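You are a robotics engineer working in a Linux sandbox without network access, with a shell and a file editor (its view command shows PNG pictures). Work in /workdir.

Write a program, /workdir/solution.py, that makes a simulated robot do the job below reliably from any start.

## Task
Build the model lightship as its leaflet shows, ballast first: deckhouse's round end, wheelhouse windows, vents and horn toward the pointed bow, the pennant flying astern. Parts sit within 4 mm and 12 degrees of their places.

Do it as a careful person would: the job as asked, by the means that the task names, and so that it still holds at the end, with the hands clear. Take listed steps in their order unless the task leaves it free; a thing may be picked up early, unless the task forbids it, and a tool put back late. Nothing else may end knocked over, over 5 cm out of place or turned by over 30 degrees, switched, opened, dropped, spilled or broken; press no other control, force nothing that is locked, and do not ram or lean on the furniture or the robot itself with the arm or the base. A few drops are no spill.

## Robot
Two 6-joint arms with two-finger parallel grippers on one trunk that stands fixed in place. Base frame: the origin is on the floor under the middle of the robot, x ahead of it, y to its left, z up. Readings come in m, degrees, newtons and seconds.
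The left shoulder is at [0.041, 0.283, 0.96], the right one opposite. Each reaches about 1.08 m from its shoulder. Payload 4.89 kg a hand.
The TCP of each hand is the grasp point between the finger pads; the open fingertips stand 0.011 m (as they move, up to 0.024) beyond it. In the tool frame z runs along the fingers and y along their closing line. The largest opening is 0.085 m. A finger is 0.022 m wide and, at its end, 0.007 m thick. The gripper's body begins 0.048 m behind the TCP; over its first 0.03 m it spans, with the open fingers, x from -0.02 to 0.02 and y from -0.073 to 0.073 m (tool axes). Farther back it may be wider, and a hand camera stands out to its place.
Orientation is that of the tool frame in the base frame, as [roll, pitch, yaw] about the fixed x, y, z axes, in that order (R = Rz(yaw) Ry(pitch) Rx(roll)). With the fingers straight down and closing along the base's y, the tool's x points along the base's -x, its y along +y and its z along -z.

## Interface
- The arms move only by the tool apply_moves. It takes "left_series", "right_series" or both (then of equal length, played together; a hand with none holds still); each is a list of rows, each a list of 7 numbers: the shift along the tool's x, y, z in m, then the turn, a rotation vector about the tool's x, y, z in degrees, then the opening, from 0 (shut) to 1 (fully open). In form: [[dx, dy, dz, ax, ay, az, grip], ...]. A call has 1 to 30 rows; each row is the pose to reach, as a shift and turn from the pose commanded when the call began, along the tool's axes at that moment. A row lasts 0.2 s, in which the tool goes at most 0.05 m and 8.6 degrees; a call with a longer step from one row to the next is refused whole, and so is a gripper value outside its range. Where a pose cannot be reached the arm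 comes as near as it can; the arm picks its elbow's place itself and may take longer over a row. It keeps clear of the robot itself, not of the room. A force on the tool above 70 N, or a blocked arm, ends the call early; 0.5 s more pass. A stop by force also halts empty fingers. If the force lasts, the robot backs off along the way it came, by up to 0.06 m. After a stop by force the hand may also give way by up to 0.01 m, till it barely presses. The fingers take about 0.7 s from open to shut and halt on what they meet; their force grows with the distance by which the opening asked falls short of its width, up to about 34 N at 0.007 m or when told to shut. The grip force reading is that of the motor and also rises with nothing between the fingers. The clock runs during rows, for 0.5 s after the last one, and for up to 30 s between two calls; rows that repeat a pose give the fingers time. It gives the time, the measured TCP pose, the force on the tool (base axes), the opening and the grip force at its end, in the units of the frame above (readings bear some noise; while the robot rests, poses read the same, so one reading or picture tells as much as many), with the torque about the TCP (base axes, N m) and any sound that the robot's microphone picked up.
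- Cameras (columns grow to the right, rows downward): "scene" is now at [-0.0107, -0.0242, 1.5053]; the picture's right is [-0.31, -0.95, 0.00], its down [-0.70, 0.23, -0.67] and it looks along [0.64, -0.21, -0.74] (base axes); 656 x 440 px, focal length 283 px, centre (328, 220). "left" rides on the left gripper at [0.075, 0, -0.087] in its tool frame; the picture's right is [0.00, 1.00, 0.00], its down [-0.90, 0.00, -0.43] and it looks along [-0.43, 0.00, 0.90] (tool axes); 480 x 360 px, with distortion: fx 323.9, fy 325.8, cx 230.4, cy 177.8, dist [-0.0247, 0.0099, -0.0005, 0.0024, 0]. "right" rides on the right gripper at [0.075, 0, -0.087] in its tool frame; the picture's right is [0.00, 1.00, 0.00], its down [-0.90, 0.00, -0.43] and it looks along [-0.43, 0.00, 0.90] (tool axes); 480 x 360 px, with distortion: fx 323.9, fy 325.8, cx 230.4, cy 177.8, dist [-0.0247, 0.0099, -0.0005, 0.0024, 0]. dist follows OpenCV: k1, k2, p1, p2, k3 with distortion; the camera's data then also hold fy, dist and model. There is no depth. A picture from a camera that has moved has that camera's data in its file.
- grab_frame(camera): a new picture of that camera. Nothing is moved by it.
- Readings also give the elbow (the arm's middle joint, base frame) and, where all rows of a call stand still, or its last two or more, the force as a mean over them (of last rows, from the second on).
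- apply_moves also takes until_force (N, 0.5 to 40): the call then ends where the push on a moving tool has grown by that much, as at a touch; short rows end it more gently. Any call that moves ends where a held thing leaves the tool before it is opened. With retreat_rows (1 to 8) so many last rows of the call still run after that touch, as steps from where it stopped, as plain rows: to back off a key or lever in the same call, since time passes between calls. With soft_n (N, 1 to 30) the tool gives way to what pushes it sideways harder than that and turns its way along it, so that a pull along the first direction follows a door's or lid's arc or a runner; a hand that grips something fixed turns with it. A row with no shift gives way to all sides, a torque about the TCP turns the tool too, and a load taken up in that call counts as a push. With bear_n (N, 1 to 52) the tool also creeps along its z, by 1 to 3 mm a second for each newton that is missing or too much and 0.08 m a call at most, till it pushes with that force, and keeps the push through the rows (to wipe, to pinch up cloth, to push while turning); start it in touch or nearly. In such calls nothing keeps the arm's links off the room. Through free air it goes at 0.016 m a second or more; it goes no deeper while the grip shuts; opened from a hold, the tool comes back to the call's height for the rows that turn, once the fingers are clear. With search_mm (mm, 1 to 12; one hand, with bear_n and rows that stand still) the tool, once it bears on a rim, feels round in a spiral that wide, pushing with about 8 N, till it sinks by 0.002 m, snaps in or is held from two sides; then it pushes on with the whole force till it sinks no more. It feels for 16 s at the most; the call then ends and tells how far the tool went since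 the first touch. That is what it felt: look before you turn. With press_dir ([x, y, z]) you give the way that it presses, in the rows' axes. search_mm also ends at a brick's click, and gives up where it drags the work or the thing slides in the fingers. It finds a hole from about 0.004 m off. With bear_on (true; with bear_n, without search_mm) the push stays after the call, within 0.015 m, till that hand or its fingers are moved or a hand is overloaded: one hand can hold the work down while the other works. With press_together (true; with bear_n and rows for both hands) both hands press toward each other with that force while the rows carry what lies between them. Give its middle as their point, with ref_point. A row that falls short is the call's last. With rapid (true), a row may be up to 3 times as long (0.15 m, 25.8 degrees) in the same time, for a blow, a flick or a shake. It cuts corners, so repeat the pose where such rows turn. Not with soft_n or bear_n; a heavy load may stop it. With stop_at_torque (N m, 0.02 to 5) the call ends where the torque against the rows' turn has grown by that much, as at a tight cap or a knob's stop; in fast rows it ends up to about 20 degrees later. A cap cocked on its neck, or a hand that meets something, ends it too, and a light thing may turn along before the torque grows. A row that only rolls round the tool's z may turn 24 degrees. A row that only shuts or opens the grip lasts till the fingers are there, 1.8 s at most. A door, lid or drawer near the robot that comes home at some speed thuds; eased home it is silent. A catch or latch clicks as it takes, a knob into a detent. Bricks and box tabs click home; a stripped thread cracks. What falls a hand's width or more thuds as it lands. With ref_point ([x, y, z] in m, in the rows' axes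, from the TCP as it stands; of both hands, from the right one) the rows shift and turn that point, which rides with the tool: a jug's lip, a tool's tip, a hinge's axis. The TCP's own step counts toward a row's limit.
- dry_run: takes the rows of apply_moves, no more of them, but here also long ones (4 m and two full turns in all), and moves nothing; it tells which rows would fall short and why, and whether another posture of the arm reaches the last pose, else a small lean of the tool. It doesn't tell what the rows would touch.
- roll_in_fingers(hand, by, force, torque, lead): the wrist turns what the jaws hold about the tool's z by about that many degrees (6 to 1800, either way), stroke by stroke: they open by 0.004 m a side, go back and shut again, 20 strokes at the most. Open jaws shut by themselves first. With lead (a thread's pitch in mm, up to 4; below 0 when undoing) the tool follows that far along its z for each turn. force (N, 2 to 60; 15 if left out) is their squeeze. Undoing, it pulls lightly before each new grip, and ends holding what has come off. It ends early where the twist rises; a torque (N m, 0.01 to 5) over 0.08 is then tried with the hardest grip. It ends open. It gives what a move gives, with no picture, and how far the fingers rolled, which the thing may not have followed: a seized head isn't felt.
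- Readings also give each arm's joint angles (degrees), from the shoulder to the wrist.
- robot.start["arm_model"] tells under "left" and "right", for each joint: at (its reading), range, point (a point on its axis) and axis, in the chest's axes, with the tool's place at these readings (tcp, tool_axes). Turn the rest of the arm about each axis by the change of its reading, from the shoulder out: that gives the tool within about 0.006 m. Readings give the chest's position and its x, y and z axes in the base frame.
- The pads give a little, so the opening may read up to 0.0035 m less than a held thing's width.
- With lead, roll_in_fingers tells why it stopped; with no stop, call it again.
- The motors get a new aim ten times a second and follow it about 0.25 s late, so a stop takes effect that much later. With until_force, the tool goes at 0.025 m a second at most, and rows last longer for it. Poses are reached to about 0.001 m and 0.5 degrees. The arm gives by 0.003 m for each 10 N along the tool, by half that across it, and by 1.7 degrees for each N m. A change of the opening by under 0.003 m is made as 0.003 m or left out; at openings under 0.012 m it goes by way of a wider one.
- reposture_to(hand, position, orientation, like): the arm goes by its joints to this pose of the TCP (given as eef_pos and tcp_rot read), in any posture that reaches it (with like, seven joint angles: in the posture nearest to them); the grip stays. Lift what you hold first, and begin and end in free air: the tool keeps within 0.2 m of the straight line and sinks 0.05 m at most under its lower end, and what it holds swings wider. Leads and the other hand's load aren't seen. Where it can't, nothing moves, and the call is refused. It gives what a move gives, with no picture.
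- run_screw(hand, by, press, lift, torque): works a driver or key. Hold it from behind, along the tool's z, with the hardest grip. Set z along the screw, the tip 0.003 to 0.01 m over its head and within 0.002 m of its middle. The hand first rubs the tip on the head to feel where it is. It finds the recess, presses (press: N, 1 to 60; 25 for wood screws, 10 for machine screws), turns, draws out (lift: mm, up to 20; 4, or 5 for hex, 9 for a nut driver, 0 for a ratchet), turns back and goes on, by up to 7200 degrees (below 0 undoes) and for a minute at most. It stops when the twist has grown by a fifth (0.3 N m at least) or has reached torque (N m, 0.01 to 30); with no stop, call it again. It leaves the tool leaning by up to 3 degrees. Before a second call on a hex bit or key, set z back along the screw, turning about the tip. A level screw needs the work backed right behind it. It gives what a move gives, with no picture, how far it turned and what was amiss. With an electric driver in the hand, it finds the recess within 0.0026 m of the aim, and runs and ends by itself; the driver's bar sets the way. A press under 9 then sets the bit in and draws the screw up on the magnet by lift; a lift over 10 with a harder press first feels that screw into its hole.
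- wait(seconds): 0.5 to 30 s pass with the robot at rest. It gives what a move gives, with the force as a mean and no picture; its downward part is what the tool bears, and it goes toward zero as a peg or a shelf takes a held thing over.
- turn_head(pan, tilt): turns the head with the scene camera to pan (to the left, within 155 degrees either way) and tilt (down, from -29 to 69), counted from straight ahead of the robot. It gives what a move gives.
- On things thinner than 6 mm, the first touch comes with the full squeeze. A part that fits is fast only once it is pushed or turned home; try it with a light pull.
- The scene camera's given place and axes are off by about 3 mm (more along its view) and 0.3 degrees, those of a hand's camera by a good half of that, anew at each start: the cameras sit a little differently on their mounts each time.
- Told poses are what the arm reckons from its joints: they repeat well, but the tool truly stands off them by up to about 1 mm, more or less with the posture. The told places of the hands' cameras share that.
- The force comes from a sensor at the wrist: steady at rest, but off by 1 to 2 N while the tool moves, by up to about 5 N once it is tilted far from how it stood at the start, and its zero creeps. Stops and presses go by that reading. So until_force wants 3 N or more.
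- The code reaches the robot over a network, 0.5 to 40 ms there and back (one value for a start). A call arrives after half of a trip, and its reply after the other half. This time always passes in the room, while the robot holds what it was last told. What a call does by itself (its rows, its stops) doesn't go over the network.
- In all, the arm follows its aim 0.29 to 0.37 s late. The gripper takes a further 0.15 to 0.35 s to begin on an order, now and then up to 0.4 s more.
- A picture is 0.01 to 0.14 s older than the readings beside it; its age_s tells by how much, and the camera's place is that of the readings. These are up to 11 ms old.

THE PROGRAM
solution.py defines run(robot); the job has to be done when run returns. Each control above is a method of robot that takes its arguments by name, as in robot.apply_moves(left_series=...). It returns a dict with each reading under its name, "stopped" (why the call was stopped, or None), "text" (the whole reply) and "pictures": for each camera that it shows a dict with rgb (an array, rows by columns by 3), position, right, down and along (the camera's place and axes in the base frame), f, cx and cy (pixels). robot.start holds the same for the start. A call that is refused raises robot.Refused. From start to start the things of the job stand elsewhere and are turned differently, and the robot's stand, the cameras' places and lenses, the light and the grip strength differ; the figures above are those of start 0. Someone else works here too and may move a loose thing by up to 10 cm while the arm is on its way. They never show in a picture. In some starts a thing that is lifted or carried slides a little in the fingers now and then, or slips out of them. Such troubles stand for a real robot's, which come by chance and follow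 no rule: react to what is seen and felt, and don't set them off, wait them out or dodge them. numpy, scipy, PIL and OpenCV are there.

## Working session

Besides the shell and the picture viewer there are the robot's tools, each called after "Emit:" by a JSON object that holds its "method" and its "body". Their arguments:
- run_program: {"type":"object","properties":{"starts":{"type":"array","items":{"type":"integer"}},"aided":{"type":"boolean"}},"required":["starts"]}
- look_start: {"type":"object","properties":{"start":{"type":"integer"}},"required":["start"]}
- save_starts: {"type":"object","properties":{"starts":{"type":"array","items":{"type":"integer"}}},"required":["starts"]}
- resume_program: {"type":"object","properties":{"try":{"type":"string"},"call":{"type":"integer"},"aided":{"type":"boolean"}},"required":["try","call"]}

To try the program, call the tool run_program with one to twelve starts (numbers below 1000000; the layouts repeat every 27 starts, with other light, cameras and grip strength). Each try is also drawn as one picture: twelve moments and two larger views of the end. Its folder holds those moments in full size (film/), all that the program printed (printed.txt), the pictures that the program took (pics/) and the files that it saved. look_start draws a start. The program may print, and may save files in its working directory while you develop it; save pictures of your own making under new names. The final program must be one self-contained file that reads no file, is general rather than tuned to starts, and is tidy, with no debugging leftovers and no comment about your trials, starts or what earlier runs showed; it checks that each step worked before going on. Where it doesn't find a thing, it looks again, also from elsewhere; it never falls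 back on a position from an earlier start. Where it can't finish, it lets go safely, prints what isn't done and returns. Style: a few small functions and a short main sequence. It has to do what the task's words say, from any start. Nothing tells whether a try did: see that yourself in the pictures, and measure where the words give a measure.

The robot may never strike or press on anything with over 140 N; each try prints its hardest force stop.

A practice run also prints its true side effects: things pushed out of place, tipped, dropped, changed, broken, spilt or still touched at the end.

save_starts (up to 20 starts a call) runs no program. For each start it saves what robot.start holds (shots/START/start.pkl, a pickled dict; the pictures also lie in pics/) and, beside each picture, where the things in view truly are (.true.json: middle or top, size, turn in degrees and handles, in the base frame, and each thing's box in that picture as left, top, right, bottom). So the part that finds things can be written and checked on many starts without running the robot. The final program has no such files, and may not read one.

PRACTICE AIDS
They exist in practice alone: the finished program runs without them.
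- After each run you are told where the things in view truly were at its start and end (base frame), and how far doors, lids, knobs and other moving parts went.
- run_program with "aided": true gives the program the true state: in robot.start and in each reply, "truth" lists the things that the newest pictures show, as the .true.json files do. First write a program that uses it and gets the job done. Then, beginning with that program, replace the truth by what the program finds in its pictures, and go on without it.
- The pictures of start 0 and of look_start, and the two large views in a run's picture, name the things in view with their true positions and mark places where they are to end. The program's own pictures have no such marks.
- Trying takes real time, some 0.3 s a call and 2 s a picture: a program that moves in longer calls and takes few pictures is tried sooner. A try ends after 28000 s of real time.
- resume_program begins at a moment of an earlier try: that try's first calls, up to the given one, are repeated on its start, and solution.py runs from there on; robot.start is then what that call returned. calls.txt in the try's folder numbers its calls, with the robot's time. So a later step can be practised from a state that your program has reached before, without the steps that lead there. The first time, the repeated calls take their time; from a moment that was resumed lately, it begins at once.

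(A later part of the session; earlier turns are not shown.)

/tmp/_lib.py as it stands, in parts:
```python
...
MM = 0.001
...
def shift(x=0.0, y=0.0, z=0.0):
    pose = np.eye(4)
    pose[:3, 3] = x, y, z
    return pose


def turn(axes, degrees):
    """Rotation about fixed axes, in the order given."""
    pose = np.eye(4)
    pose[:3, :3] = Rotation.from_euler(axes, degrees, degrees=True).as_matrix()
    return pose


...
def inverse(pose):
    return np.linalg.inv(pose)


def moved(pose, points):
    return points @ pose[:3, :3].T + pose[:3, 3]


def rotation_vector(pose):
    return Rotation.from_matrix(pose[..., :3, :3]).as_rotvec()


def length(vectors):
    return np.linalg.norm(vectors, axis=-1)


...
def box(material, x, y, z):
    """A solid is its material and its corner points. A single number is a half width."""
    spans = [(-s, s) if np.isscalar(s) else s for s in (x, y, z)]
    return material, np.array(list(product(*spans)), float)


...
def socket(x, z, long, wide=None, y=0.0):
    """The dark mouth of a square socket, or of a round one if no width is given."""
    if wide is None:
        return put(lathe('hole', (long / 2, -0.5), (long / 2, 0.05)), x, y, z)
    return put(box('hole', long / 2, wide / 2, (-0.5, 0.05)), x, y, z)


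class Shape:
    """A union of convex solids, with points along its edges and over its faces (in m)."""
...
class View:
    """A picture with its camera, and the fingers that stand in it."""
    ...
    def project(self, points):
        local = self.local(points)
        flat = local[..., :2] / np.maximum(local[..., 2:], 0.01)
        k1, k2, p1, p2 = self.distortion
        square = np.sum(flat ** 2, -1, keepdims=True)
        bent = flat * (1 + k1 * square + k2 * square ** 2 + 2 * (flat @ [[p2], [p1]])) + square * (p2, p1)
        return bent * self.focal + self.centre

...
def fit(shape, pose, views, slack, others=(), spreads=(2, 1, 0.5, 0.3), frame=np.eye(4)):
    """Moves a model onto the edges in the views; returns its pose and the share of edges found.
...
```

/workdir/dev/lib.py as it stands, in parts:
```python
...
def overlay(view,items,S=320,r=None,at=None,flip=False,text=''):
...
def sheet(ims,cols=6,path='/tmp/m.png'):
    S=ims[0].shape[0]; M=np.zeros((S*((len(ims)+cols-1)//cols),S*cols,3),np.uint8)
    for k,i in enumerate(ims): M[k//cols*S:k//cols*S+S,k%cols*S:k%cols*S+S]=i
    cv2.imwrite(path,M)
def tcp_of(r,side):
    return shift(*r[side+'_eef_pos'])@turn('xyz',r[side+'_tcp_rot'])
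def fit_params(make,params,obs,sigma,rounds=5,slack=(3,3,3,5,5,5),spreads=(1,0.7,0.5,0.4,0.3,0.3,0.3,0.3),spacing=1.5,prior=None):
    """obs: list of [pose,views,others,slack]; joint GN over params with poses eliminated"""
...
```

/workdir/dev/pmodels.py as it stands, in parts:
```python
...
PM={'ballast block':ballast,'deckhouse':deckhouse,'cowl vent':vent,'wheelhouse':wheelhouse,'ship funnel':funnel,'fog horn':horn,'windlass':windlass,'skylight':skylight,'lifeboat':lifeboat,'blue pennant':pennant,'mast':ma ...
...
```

View /tmp/m.png

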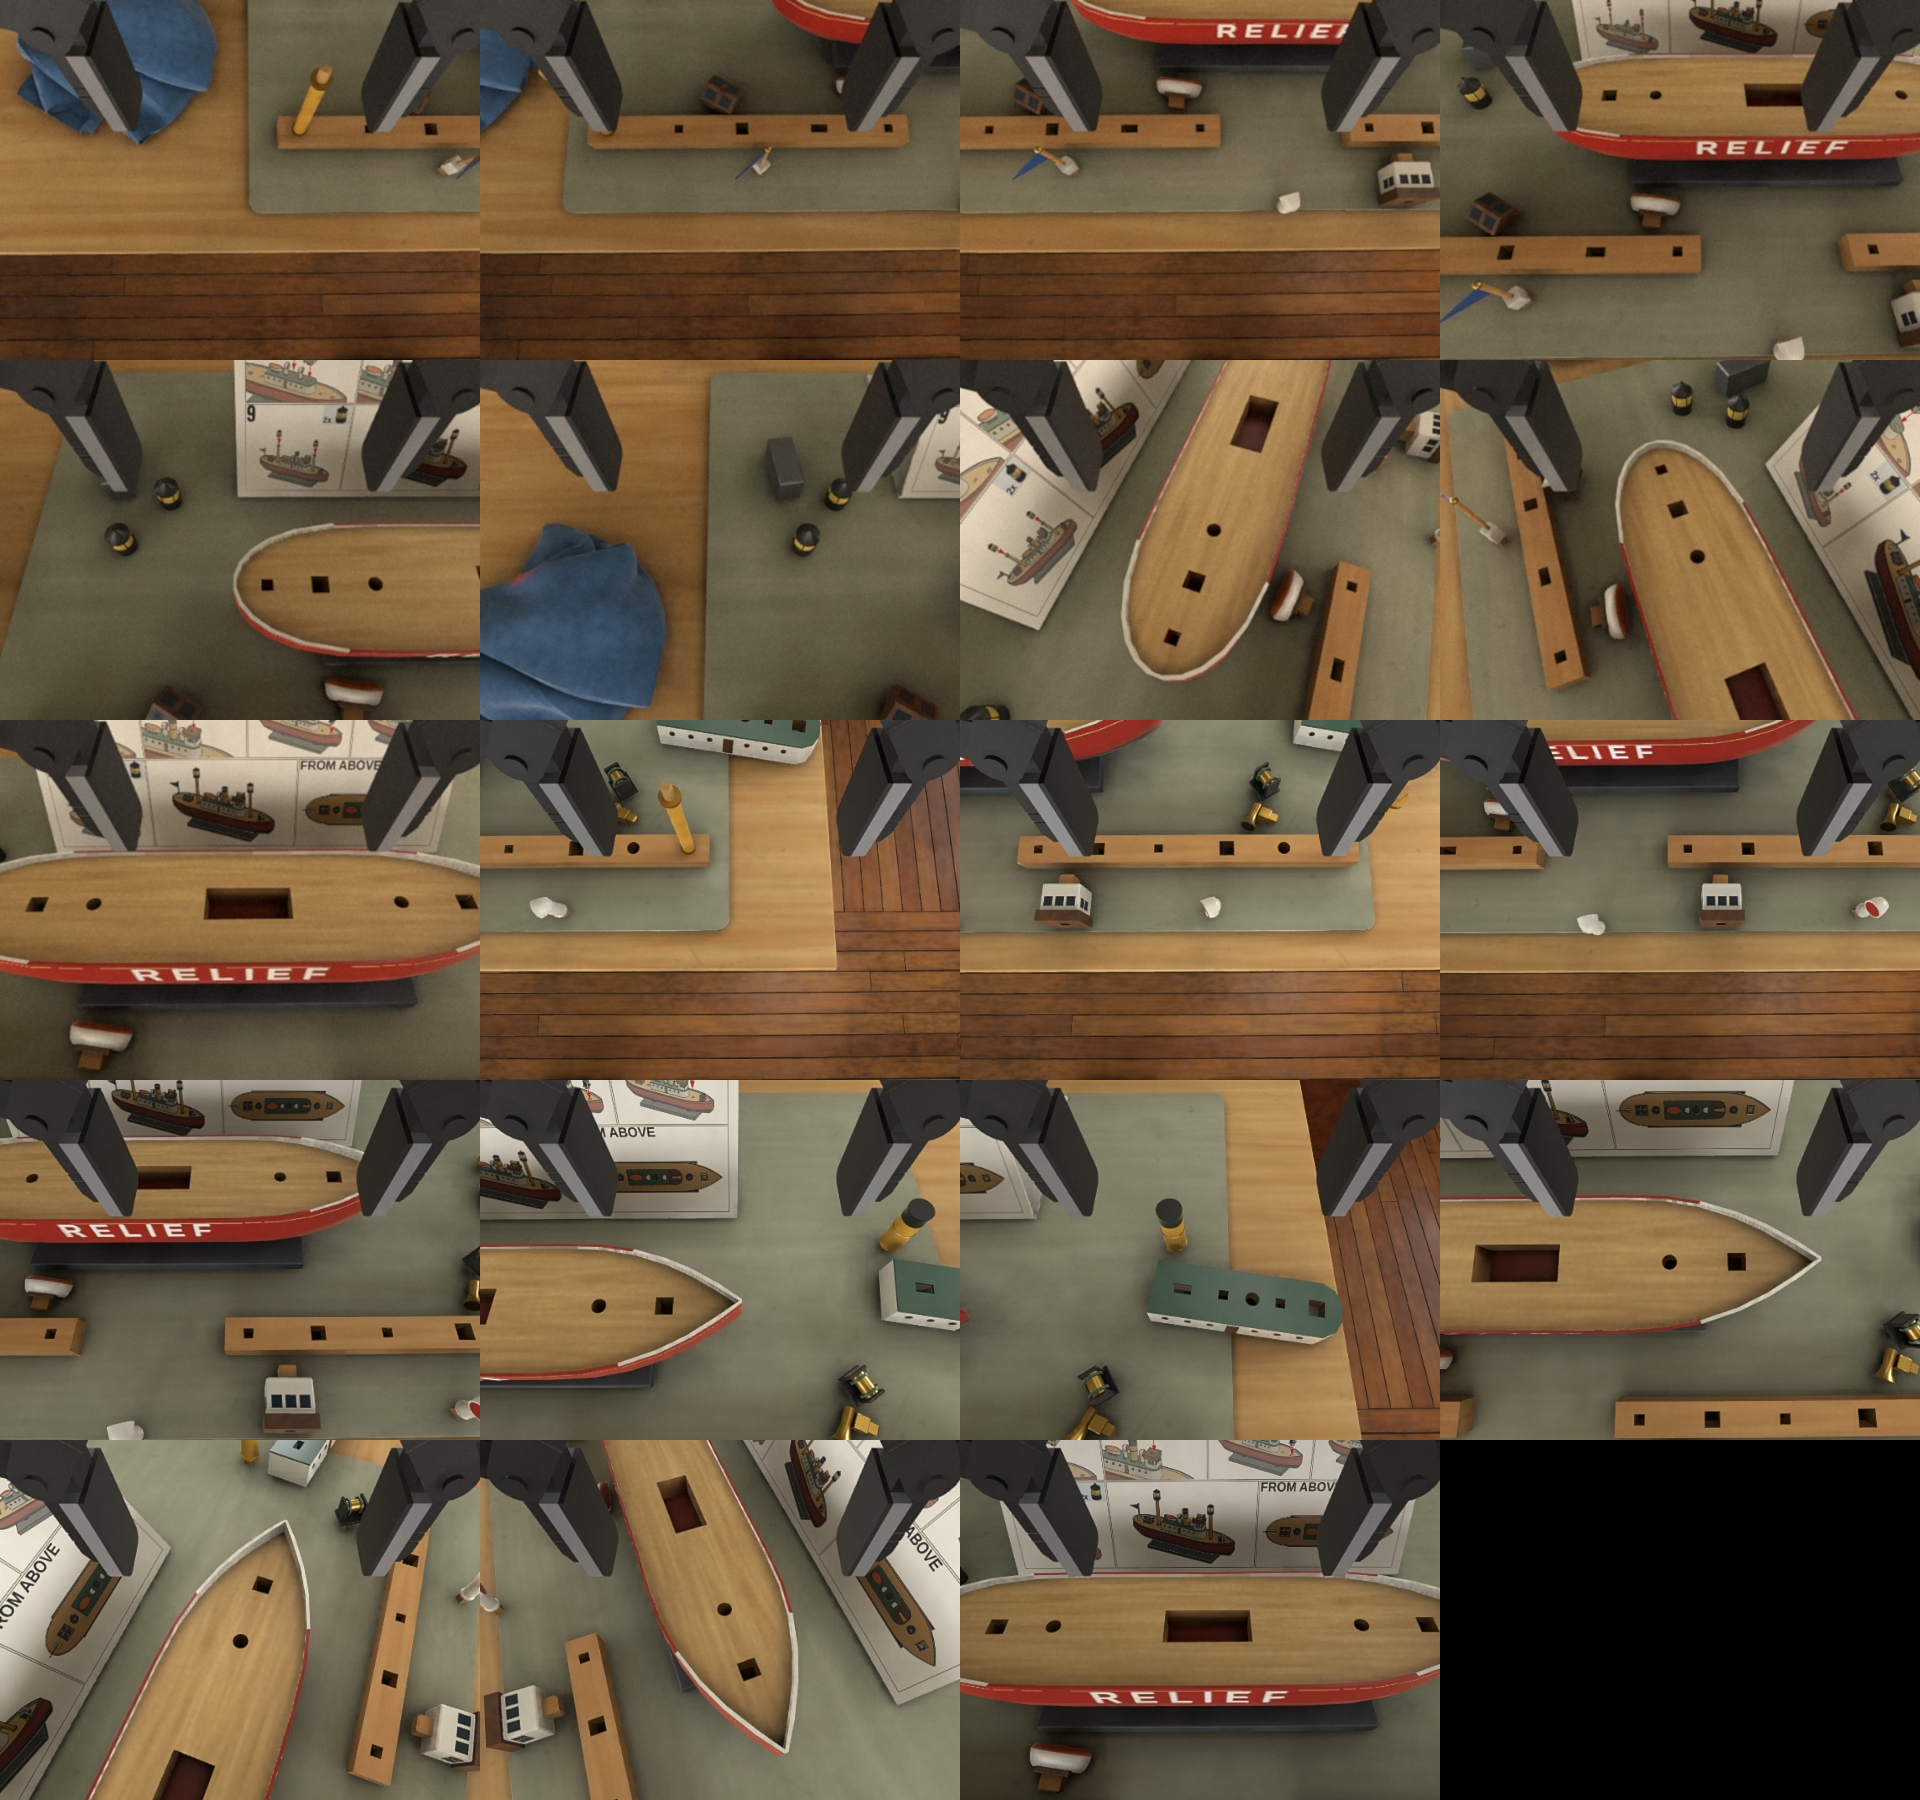

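```bash
cd /workdir && cat > dev/data.py <<'E'
import pickle
from lib import *
def _pad(material,ys,s):
    o=[(a*10.93,-25.75) for a in(1,-1)]+[(a*(6.13+4.8*np.cos(t)),6.77+4.8*np.sin(t)) for a in(1,-1) for t in np.radians([0,30,60,90])]
    return material,np.array([(x,s*y,z) for x,z in o for y in ys])
PADS0=Shape([_pad(m,ys,s) for s in(1,-1) for m,ys in(('black',(42.54,44.06)),('pad',(44.06,49.13)))])
FING0=Shape([box('black',12,(s*42,s*58),(-27,12.5)) for s in(1,-1)]+[box('black',(-14,14),(s*40,s*85),(-60,-20)) for s in(1,-1)],6)
def calib(start,side):
    v=View(start['pictures'][side]); T=tcp_of(start,side)
    p,s=max([fit(PADS0,T@shift(x*MM,0,z*MM),[v],(4,4,4,.2,.2,.2),spreads=(2,1,.4)) for x in(-1.5,1.5) for z in(-2,2)],key=lambda r:r[1])
    return inverse(v.pose)@T@inverse(p)@v.pose, inverse(T)@v.pose
def load(st,run='010'):
    d=pickle.load(open(f'/workdir/runs/{run}_start{st}/data.pkl','rb'))
    cal={s:calib(d['start'],s) for s in('left','right')}
    for v in d['views']:
        if v['side']=='scene': v['view']=View(v['pic']); continue
        c,m=cal[v['side']]; w=View(v['pic'],c); T=View(v['pic']).pose@inverse(m); w.fingers=[(FING0,T)]; v['view']=w; v['T']=T
    return d
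E
cat > /tmp/a.py <<'E'
import sys; sys.path.insert(0,'dev')
from data import *
def deck(z=829,x0=-185,x1=-148,x2=-108,x3=108,x4=152,s0=9,s1=13,s2=11,s4=13,pl=61,pw=27):
    return [box('wood',(-200,170),25,(z-20,z)),socket(x0,z,s0,s0),socket(x1,z,s1,s1),socket(x2,z,s2),socket(x3,z,s2),socket(x4,z,s4,s4),socket(0,z,pl,pw)][1:]
P=dict(z=829,x0=-185,x1=-148,x2=-108,x3=108,x4=152,s0=9,s1=13,s2=11,s4=13,pl=61,pw=27)
D={s:load(s) for s in(0,4,5,6)}
obs=[]
for s,d in D.items():
    for side in('left','right'):
        vs=[v['view'] for v in d['views'] if v['tag']=='hull' and v['side']==side]
        p,sc=fit(Shape(deck(**P)),d['H'],vs,(5,5,2,.1,.1,2),spreads=(4,2,1,.5),frame=d['H'])
        obs.append([p,vs,[],(5,5,0.7,.1,.1,2),d['H']]); print(s,side,sc,(inverse(d['H'])@p)[:3,3]*1000, [fit(Shape(deck(**P)),p,[v],(5,5,.01,.01,.01,2),spreads=(1,.5))[0][:2,3]*1000-p[:2,3]*1000 for v in vs])
P,sd,sc=fit_params(deck,P,obs,2.0,6); print(P,sd,sc)
for o in obs: print((inverse(o[4])@o[0])[:3,3]*1000, np.degrees(rotation_vector(inverse(o[4])@o[0])))
S=Shape(deck(**P))
sheet([overlay(v,[(S,o[0])],480,100,moved(o[0],np.array([x,0,.829]))) for o,x in((obs[0],-.14),(obs[1],.12)) for v in o[1]],4)
E
python3 /tmp/a.py
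```

```text
0 left 0.8328567267315697 [-3.01 -0.46 -4.4 ] [array([-0.01,  0.09]), array([-0.15, -0.  ]), array([ 0., -0.])]
0 right 0.789638447237744 [ 0.75 -0.59 -3.82] [array([-0.16, -0.16]), array([-0.19,  0.36]), array([0.19, 0.09]), array([ 0.07, -0.26])]
4 left 0.8396662050400704 [-0.54 -4.46 -4.59] [array([-0.14, -0.18]), array([-0.08,  0.54]), array([ 0.12, -0.08]), array([0.03, 0.06])]
4 right 0.8076824726762424 [-1.01 -4.51 -2.15] [array([-0.12,  0.03]), array([-0.14, -0.32]), array([0.01, 0.05]), array([0.12, 0.35])]
5 left 0.8143968882550001 [-0.39 -2.82 -2.67] [array([-0.29, -0.  ]), array([-0.45,  0.21]), array([0.2 , 0.18]), array([ 0.34, -0.49])]
5 right 0.7830584308417685 [ 0.56 -3.21 -3.22] [array([-0.28, -0.04]), array([0.12, 0.2 ]), array([-0.05, -0.21]), array([ 0.18, -0.09])]
6 left 0.8411206316408364 [-3.87  1.75 -3.35] [array([-0.14,  0.23]), array([ 0.08, -0.2 ]), array([-0.12,  0.17]), array([ 0.07, -0.4 ])]
6 right 0.7812403146673974 [ 0.24  1.25 -3.16] [array([-0.61, -0.04]), array([ 0.06, -0.13]), array([0.16, 0.06])]
{'z': 825.78, 'x0': -185.88, 'x1': -147.89, 'x2': -107.89, 'x3': 107.96, 'x4': 154.95, 's0': 8.22, 's1': 12.15, 's2': 9.99, 's4': 12.29, 'pl': 60.33, 'pw': 26.29} [0.25 0.07 0.05 0.06 0.06 0.06 0.08 0.06 0.05 0.06 0.05 0.03] [0.9  0.89 0.89 0.89 0.88 0.89 0.89 0.89]
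[-0.88 -5.17 -1.  ] [-0.48 -0.05  0.38]
[ 0.24 -1.93 -0.31] [-0.22 -0.08  0.23]
[ 2.26 -5.97 -1.23] [-0.24 -0.12 -0.48]
[-2.27 -4.89  1.21] [-0.15  0.13 -0.25]
[ 2.9  -9.38  0.75] [-0.65 -0.2  -0.19]
[-0.91 -6.35  0.27] [-0.37  0.11 -0.17]
[-1.48 -1.17  0.04] [-0.37  0.01  0.56]
[-1.91 -2.32  0.12] [-0.38  0.07  0.51]
```

View /tmp/m.png

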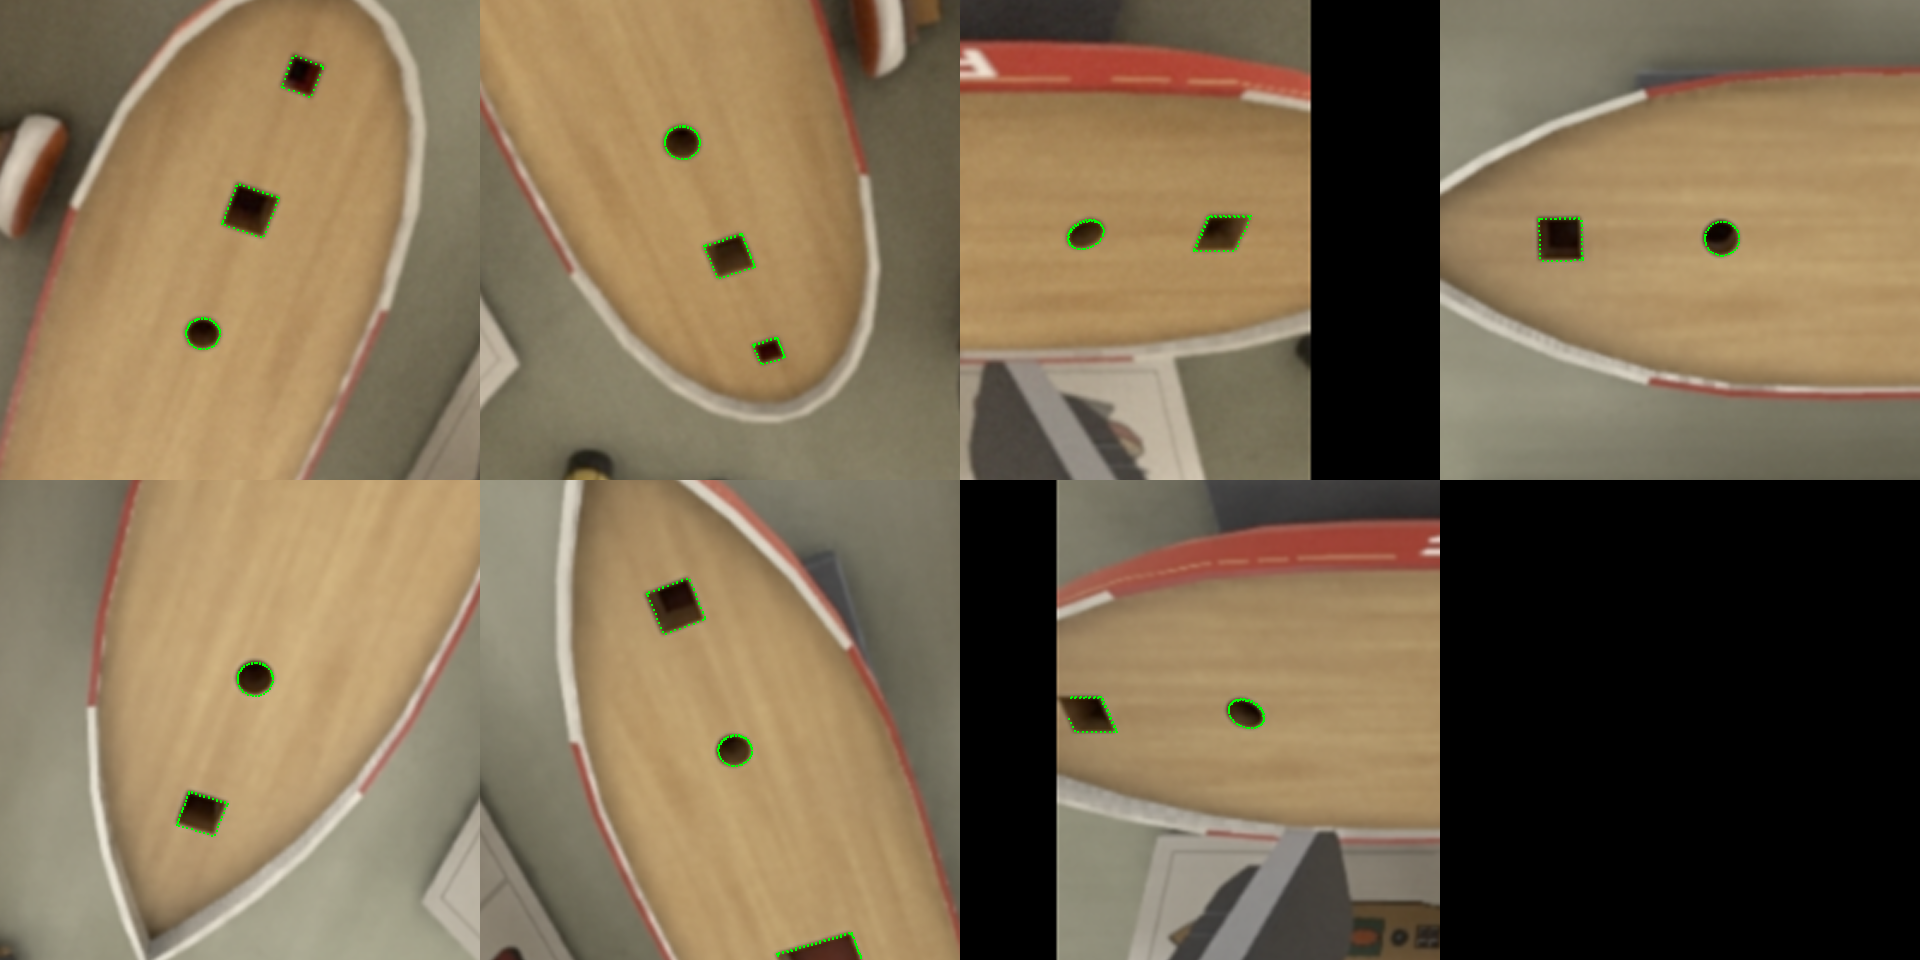

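```bash
cd /workdir && python3 - <<'E'
import json,glob
seen=set()
for f in sorted(glob.glob('shots/*/pics/*.true.json')):
    d=json.load(open(f)); d=d if isinstance(d,list) else d.get('things',d)
    for t in d:
        if t['name'] not in seen: seen.add(t['name']); print(t)
E
cat > /tmp/a.py <<'E'
import sys; sys.path.insert(0,'dev')
from data import *
DECK=Shape([socket(-186,80,8.2,8.2),socket(-148,80,12.2,12.2),socket(-108,80,10),socket(108,80,10),socket(155,80,12.2,12.2),socket(0,80,60.3,26.3)])
def board(y=-120,w=17,h=20,a0=-392,a1=-70,b0=58,b1=400,x1=-300,x2=-238,x3=-160,x4=-90,x5=78,x6=138,x7=200,x8=266,x9=324,s1=8.2,s2=12.2,s3=16.2,s8=14.2,s9=12,mx=420,m0=-200,m1=320):
    return [box('wood',(a0,a1),(y-w,y+w),(0,h)),box('wood',(b0,b1),(y-w,y+w),(0,h)),box('mat',mx,(m0,m1),(-6,0))]+[socket(x,h,l,ww,y) for x,l,ww in((x1,s1,s1),(x2,s2,s2),(x3,s3,s1),(x4,s1,s1),(x5,s1,s1),(x6,s2,s2),(x7,s1,s1),(x8,s8,s8),(x9,s9,None))]
import inspect
P={k:v.default for k,v in inspect.signature(board).parameters.items()}
D={s:load(s) for s in(0,4,5,6)}
obs=[];Hs={}
S=Shape(board(**P),3)
for s,d in D.items():
    vs=[v['view'] for v in d['views'] if v['tag']=='hull']
    H,sc=fit(DECK,d['H']@shift(0,0,.746),vs,(5,5,.3,.01,.01,2),spreads=(4,2,1,.5),frame=d['H']); Hs[s]=H
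    vs=[v['view'] for v in d['views'] if v['tag'] in('hull','survey')]
    obs.append([H,vs,[],(.05,.05,.05,.01,.01,.01),H])
P,sd,sc=fit_params(board,P,obs,5.0,7,spreads=(3,3,2,1,.7,.5,.5),spacing=3); print(P,sd,sc)
S=Shape(board(**P),3)
for o in obs:
    p,sc=fit(S,o[0],o[1],(5,5,.3,.01,.01,2),spreads=(3,1,.5)); print((inverse(o[4])@p)[:3,3]*1000, np.degrees(rotation_vector(inverse(o[4])@p)),sc)
pickle.dump(Hs,open('/tmp/Hs.pkl','wb'))
o=obs[1]
sheet([overlay(v,[(S,o[0])],480,240,v.eye+v.pose[:3,2],True) for v in [o[1][i] for i in(0,1,2,5,10,11,12,15)]],4)
E
python3 /tmp/a.py
```

```text
{'name': 'ballast block', 'centre': [0.992, 0.238, 0.762], 'size': [0.06, 0.026, 0.032], 'yaw': 5.0, 'tilt': 0, 'foot_top_z': [0.746, 0.778], 'box': [231, 332, 248, 366]}
{'name': 'deckhouse', 'centre': [0.813, -0.523, 0.76], 'size': [0.17, 0.05, 0.03], 'yaw': -102.0, 'tilt': 4, 'foot_top_z': [0.74, 0.781]}
{'name': 'blue pennant', 'centre': [0.67, 0.151, 0.783], 'size': [0.04, 0.012, 0.074], 'yaw': -54.0, 'tilt': 0, 'foot_top_z': [0.746, 0.82], 'box': [165, 197, 189, 231]}
{'name': 'skylight', 'centre': [0.752, 0.172, 0.762], 'size': [0.034, 0.03, 0.032], 'yaw': 57.0, 'tilt': 0, 'foot_top_z': [0.746, 0.778], 'box': [184, 237, 213, 261]}
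{'name': 'mast', 'centre': [0.725, 0.287, 0.814], 'size': [0.016, 0.016, 0.133], 'yaw': -94.0, 'tilt': 0, 'foot_top_z': [0.748, 0.881], 'box': [269, 229, 291, 292]}
{'name': 'lifeboat', 'centre': [0.75, 0.029, 0.754], 'size': [0.048, 0.021, 0.032], 'yaw': -102.0, 'tilt': 77, 'foot_top_z': [0.74, 0.767], 'box': [113, 233, 123, 253]}
{'name': 'cowl vent', 'centre': [0.624, -0.069, 0.77], 'size': [0.015, 0.018, 0.049], 'yaw': 10.0, 'tilt': 0, 'foot_top_z': [0.746, 0.795], 'box': [7, 164, 34, 187]}
{'name': 'ship funnel', 'centre': [0.882, -0.46, 0.782], 'size': [0.023, 0.023, 0.072], 'yaw': 153.0, 'tilt': 0, 'foot_top_z': [0.746, 0.818]}
{'name': 'wheelhouse', 'centre': [0.643, -0.19, 0.763], 'size': [0.036, 0.04, 0.048], 'yaw': -4.0, 'tilt': 86, 'foot_top_z': [0.743, 0.783]}
{'name': 'fog horn', 'centre': [0.717, -0.388, 0.753], 'size': [0.028, 0.018, 0.034], 'yaw': 151.0, 'tilt': 90, 'foot_top_z': [0.743, 0.764]}
{'name': 'windlass', 'centre': [0.75, -0.395, 0.765], 'size': [0.022, 0.026, 0.037], 'yaw': -61.0, 'tilt': 0, 'foot_top_z': [0.746, 0.783]}
{'name': 'masthead lantern', 'centre': [0.907, 0.228, 0.764], 'size': [0.024, 0.024, 0.037], 'yaw': -147.0, 'tilt': 0, 'foot_top_z': [0.746, 0.783], 'box': [228, 306, 242, 329]}
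{'name': 'lightship hull', 'centre': [0.798, -0.014, 0.791], 'size': [0.42, 0.1, 0.091], 'yaw': -92.0, 'tilt': 0, 'foot_top_z': [0.746, 0.837], 'box': [-18, 193, 199, 288]}
{'name': 'blue child t-shirt', 'centre': [0.776, 0.582, 0.762], 'corners': [[0.729, 0.702, 0.745], [0.665, 0.572, 0.755], [0.773, 0.486, 0.757], [0.884, 0.605, 0.75]], 'top_z': 0.805, 'own_corners': [[0.724, 0.562, 0.743], [0.781, 0.587, 0.742], [0.804, 0.518, 0.741], [0.741, 0.699, 0.741]], 'lies_open': 0.22, 'neck': [0.824, 0.613, 0.742], 'box': [318, 120, 482, 261]}
{'name': 'lightship project board', 'centre': [0.822, 0.084, 0.753], 'size': [0.84, 0.52, 0.026], 'yaw': -90.0, 'tilt': 0, 'foot_top_z': [0.74, 0.766], 'box': [-17, 15, 411, 349]}
{'y': -119.96, 'w': 14.01, 'h': 19.75, 'a0': -390.87, 'a1': -69.69, 'b0': 60.12, 'b1': 400.65, 'x1': -299.71, 'x2': -236.71, 'x3': -159.71, 'x4': -89.69, 'x5': 80.23, 'x6': 140.23, 'x7': 200.21, 'x8': 268.36, 'x9': 325.17, 's1': 8.2, 's2': 12.19, 's3': 16.18, 's8': 14.23, 's9': 11.85, 'mx': 419.88, 'm0': -200.01, 'm1': 319.1} [0.03 0.01 0.05 0.28 0.06 0.06 0.27 0.11 0.07 0.07 0.07 0.07 0.06 0.08 0.08 0.13 0.05 0.06 0.14 0.1  0.18 0.03 0.04 0.08] [0.73 0.74 0.71 0.75]
[-0.   -0.34 -0.17] [-0.07 -0.07 -0.02] 0.7330165793969328
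[ 0.03  0.47 -0.57] [ 0.09 -0.29  0.01] 0.7353081171540915
[ 0.09 -0.02 -0.31] [ 0.04  0.01 -0.01] 0.7093364908676784
[-0.   -0.09 -0.01] [ 0.04  0.03 -0.03] 0.7470040496744405
```

View /tmp/m.png

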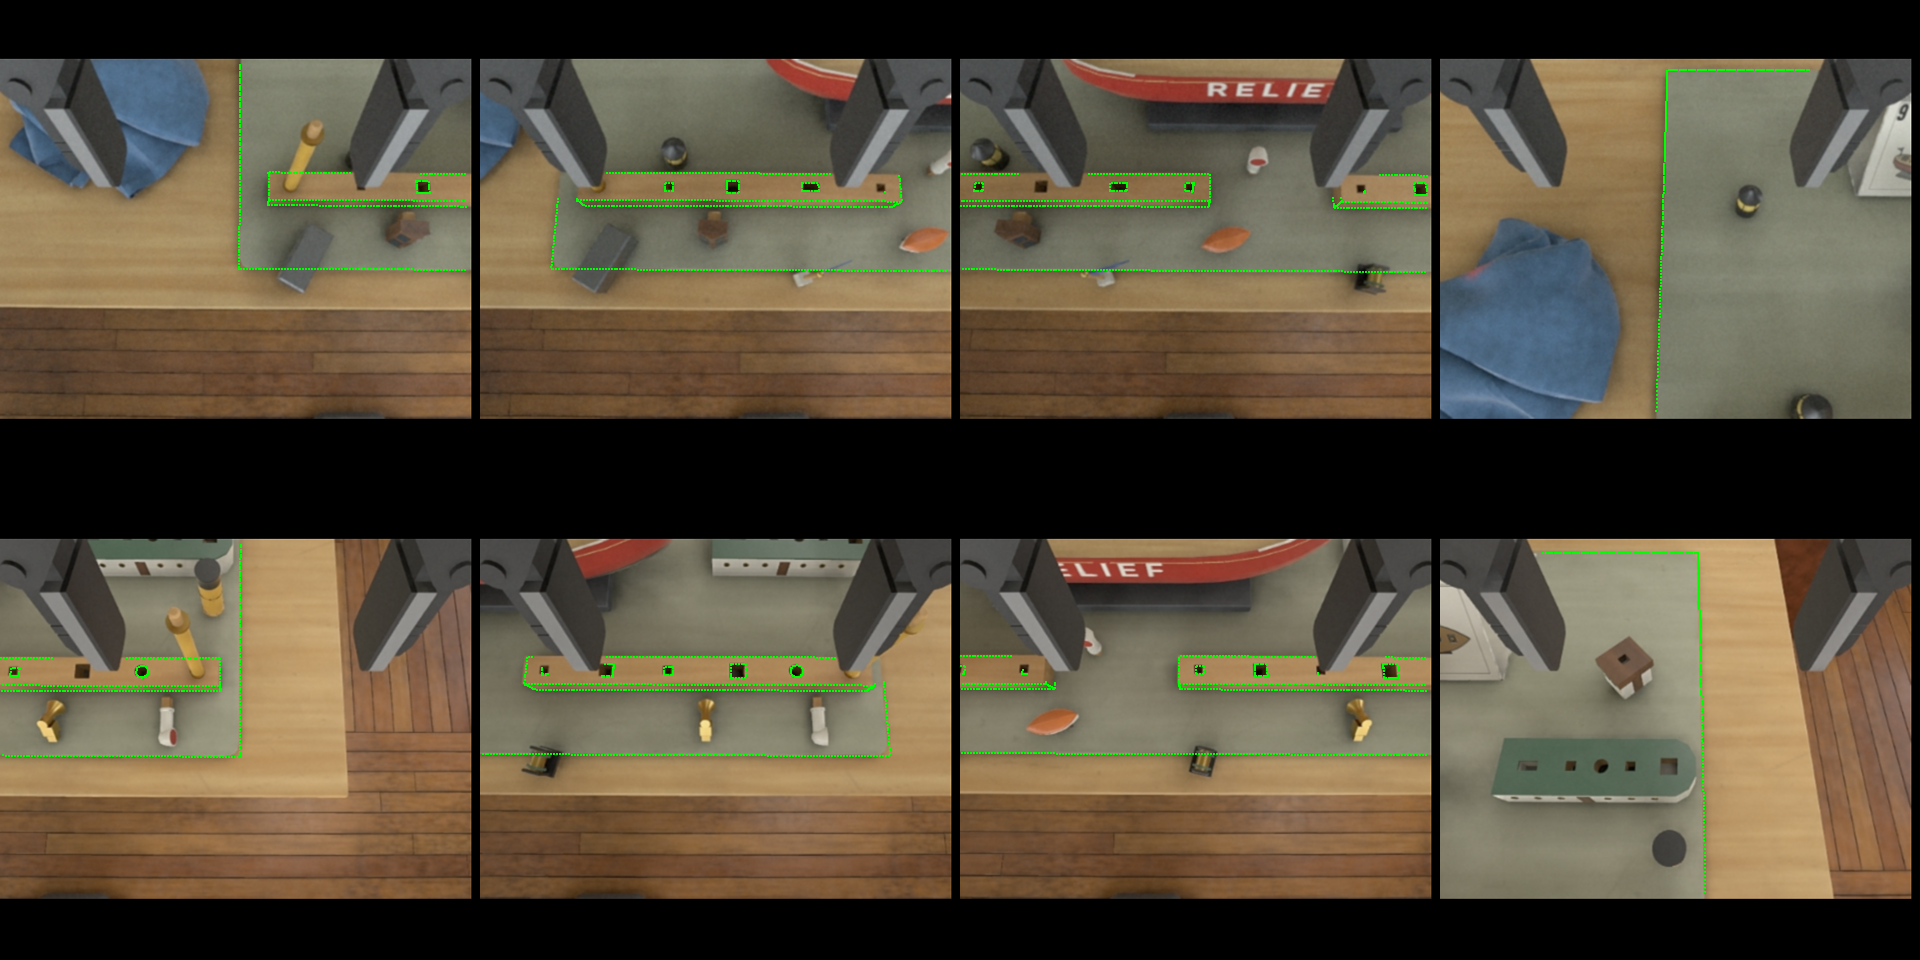

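```bash
cd /workdir && cat runs/008_start24/solution.py; sed -n 1,40p runs/006_start10/solution.py
```

```text
import sys,os,time,pickle
sys.path.insert(0,'/workdir/dev')
from mv import *
def ax(a,d): return Rot.from_euler(a,d,degrees=True).as_matrix()
def viewer(C,az,el,d,roll):
    R=down(az)@ax('y',-(64.5-el))
    al=np.array([-0.43,0,0.903]); R=R@Rot.from_rotvec(al*roll,degrees=True).as_matrix()
    return C-R@al*d-R@[0.075,0,-0.087],R
def run(robot):
    A={'left':Arm(robot,'left'),'right':Arm(robot,'right')}
    A['left'].go([0.5,0.45,1.1]); A['right'].go([0.5,-0.45,1.1])
    out=[]; done=set()
    for t in sorted(robot.start['truth'],key=lambda t:-t.get('size',[0,0,0])[2]):
        if 'size' not in t or 'lightship' in t['name'] or t['name'] in done or 'ballast' in t['name']: continue
        done.add(t['name'])
        c=np.array(t['centre']); sg=1 if c[1]>0 else -1
        a=A['left' if sg>0 else 'right']; b=A['right' if sg>0 else 'left']
        az=(t['yaw']+90)%180-90
        top=t['foot_top_z'][1]
        dep={'deckhouse':0.02,'mast':0.025,'ship funnel':0.012,'blue pennant':0.012,'masthead lantern':0.018,'skylight':0.014,'lifeboat':0.010,'cowl vent':0.012}.get(t['name'],0.010)
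        g=min(1,(t['size'][1]+0.02)/0.085)
        P=np.array([c[0],c[1],top-dep+0.024])
        a.go([c[0],c[1],0.95],down(az),g)
        a.go(P+[0,0,0.02],hold=1); a.go(P,step=0.01,hold=2)
        r=a.go(P,g=0,hold=5); w=r[a.side+'_grip_width']
        print(t['name'],'width',w,r[a.side+'_grasp_force'],r[a.side+'_force'])
        T=np.eye(4); T[:3,:3]=ax('z',t['yaw']); T[:3,3]=c
        G=np.eye(4); G[:3,:3]=rpy(r[a.side+'_tcp_rot']); G[:3,3]=r[a.side+'_eef_pos']
        rel=np.linalg.inv(G)@T
        def snap(cam,tag):
            r=robot.wait(seconds=0.5); G=np.eye(4); G[:3,:3]=rpy(r[a.side+'_tcp_rot']); G[:3,3]=r[a.side+'_eef_pos']
            f=robot.grab_frame(camera=cam.side); out.append((t,tag,G@rel,G,w,f['pictures'][cam.side],[x for x in f['truth'] if x['name']==t['name']]))
        a.go([c[0],c[1],0.98]); snap(a,'own')
        C=np.array([0.72,0,1.05]); d=0.185 if t['name'] not in('deckhouse','mast') else 0.22
        v=sg*35
        a.go(C-down(v+90*sg)@rel[:3,3],down(v+90*sg))
        b.go(*viewer(C,v,0,d+0.1,0)); b.go(*viewer(C-[0,0,-0.015],v,0,d,0),g=1)
        for k in (90,0,-90):
            Hr=down(v+k*sg)
            if k==0: b.go(*viewer(C-[0,0,-0.015],v,0,d+0.0,0))
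            a.go(C-Hr@rel[:3,3],Hr); snap(b,f'az{k}')
            if t['name']=='deckhouse':break
        b.go(*viewer(C-[0,0,-0.015],v,-30,d+0.01,0)); snap(b,'under')
        b.go(*viewer(C,v,0,d+0.1,0)); b.go([0.5,-sg*0.45,1.1],down(0))
        a.go([c[0],c[1],0.98],down(az)); a.go(P+[0,0,0.02]); a.go(P+[0,0,0.0005],step=0.01,hold=2); a.go(a.p,g=g,hold=5)
        a.go([c[0],c[1],0.98]); a.go([0.5,sg*0.45,1.1],down(0),1)
        pickle.dump(out,open('views.pkl','wb'))
import sys,os,time,pickle
sys.path.insert(0,'/workdir/dev')
from mv import *
def run(robot):
    A={'left':Arm(robot,'left'),'right':Arm(robot,'right')}
    A['left'].go([0.45,0.5,1.1]); A['right'].go([0.45,-0.5,1.1])
    out=[]
    for t in robot.start['truth']:
        if 'size' not in t or 'lightship' in t['name']: continue
        c=np.array(t['centre']); a=A['left' if c[1]>0 else 'right']
        d=0.15 if t['name'] not in('deckhouse','mast') else 0.2
        a.go([c[0]-0.05,c[1],1.0],down(0))
        for az,el in [(0,90),(0,35),(-60,45),(-120,50),(60,45),(120,50)]:
            if c[0]>0.85 and abs(az)>100: continue
            a.go([a.p[0],a.p[1],0.95],down(az*0.5))
            a.go([c[0],c[1],0.95],down(az))
            p=a.look(c,d,az,el); out.append((t,az,el,a.side,p))
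        a.go([a.p[0],a.p[1],1.0]);a.go([a.p[0],a.p[1],1.0],down(0))
        a.go([0.5,0.45*np.sign(c[1]),1.05])
    pickle.dump(out,open('views.pkl','wb'))
```

```bash
cd /workdir && cat > dev/fitparts.py <<'E'
import sys,inspect; sys.path.insert(0,'/workdir/dev')
from data import *
from pmodels import PM
import json,os
D={s:load(s) for s in(0,4,5,6)}
def cal(st):
    s=pickle.load(open(f'/workdir/shots/{st}/start.pkl','rb')); return {k:calib(s,k) for k in('left','right')}
def mk(pic,side,C,fing=True):
    c,m=C[side]; w=View(pic,c); T=View(pic).pose@inverse(m)
    if fing: w.fingers=[(FING0,T)]
    return w,T
def held(T,w):
    w=w*500+1; tip=11+np.sqrt(57.1**2-(w-4.9)**2)-43
    return Shape([box('black',12,(s*(w-1),s*(w+15)),(tip-75,tip+1)) for s in(1,-1)]+[box('black',20,(s*(w+5),s*(w+35)),(-70,tip-35)) for s in(1,-1)],8),T
C10=cal(10);V10=pickle.load(open('/workdir/runs/006_start10/views.pkl','rb'))
AIR=[(cal(st),pickle.load(open(f'/workdir/runs/{r}_start{st}/views.pkl','rb'))) for r,st in(('008',24),('009',2))]
def obs_of(name,S):
    obs=[]
    def up(t): return shift(*t['centre'])@turn('z',t['yaw'])@shift(*-S.middle)
    for s,d in D.items():
        for t in d['start']['truth']:
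            if t['name']!=name or t['tilt']>0: continue
            c=np.array(t['centre'])
            vs=[v['view'] for v in d['views'] if v['tag']==name and length(v['view'].project(c)-v['view'].centre)<15]
            if vs: obs.append([up(t),vs,[],(1.5,1.5,.7,.2,.2,2)])
    for t in {tuple(v[0]['centre']):v[0] for v in V10 if v[0]['name']==name and v[0]['tilt']==0}.values():
        if name=='blue pennant': continue
        obs.append([up(t),[mk(p,side,C10)[0] for tt,az,el,side,p in V10 if tt['centre']==t['centre']],[],(1.5,1.5,.7,.2,.2,2)])
    for C,V in AIR:
        for t,tag,T,G,w,p,tr in V:
            if t['name']!=name: continue
            side='left' if (t['centre'][1]>0)==(tag=='own') else 'right'
            v,_=mk(p,side,C,tag!='own'); v.fingers.append(held(G,w))
            if tr: T=T.copy(); T[:3,3]=min(tr,key=lambda x:length(np.array(x['centre'])-T[:3,3]))['centre']
            obs.append([T@shift(*-S.middle),[v],[],(1.2,1.2,1.2,1.5,1.5,1.5)])
    return obs
if __name__=='__main__':
    F='/workdir/dev/params.json'; ALL=json.load(open(F)) if os.path.exists(F) else {}
    ims=[]
    for name in PM:
        if not any(a in name for a in sys.argv[1].split(',')): continue
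        f=PM[name]; P={k:v.default for k,v in inspect.signature(f).parameters.items()}
        S=Shape(f(**P)); obs=obs_of(name,S)
        for o in obs:
            o.append(o[0].copy()); o[0],s=fit(S,o[0],o[1],o[3])
        Q,sd,sc=fit_params(f,P,obs,0.7,6,spreads=(1,.7,.5,.4,.3,.3))
        ALL[name]=Q; print(name,' '.join(f'{k}={P[k]}>{Q[k]}' for k in P),sc)
        S=Shape(f(**Q)); print((S.high-S.low)*1000)
        al=[(v,o[0]) for o in obs for v in o[1]]; n=int(sys.argv[2])
        pick=al[-n//2:]+al[:-n//2][::max(1,len(al[:-n//2])//(n//2))][:n//2]
        ims+=[overlay(v,[(S,p)],320,flip=True) for v,p in pick]
    json.dump(ALL,open(F,'w')); sheet(ims)
E
python3 dev/fitparts.py vent,wheel,funnel 12
```

```text
cowl vent p=4>4.0 d=10>10.88 fr=7>6.62 fh=2>-0.18 r=6>6.31 hz=30>28.78 mx=8>7.24 mr=9>8.82 r2=7.6>8.33 x2=1>1.31 r3=6>6.28 x3=-3.5>-4.86 xb=-6.3>-7.35 rr=7.7>7.69 [0.78 0.82 0.81 0.76 0.76 0.81 0.81 0.64 0.77 0.76 0.79 0.78 0.79 0.79]
[14.69 17.53 48.42]
wheelhouse p=7>6.99 d=12>12.4 bx=16>15.83 by=18>17.67 h=26>24.83 rx=18>17.94 ry=20>19.96 H=36>35.13 s=8.7>8.3 ww=4>3.98 wp=10.4>10.51 w0=14>11.95 w1=22.5>21.27 sx=7.5>7.97 sp=10>9.99 dw=5.5>5.54 d0=1>0.26 d1=22>21.86 [0.85 0.83 0.82 0.83 0.83 0.86 0.84 0.84 0.77]
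[35.88 39.92 47.58]
ship funnel p=6>5.85 d=12>11.6 fr=11.5>11.32 fh=2>1.41 r=10.5>10.46 b=47>45.79 H=60>59.92 tr=11.2>11.22 rz=31>31.0 [0.83 0.84 0.83 0.84 0.82 0.82 0.83 0.82 0.87 0.83]
[22.5  22.5  71.52]
```

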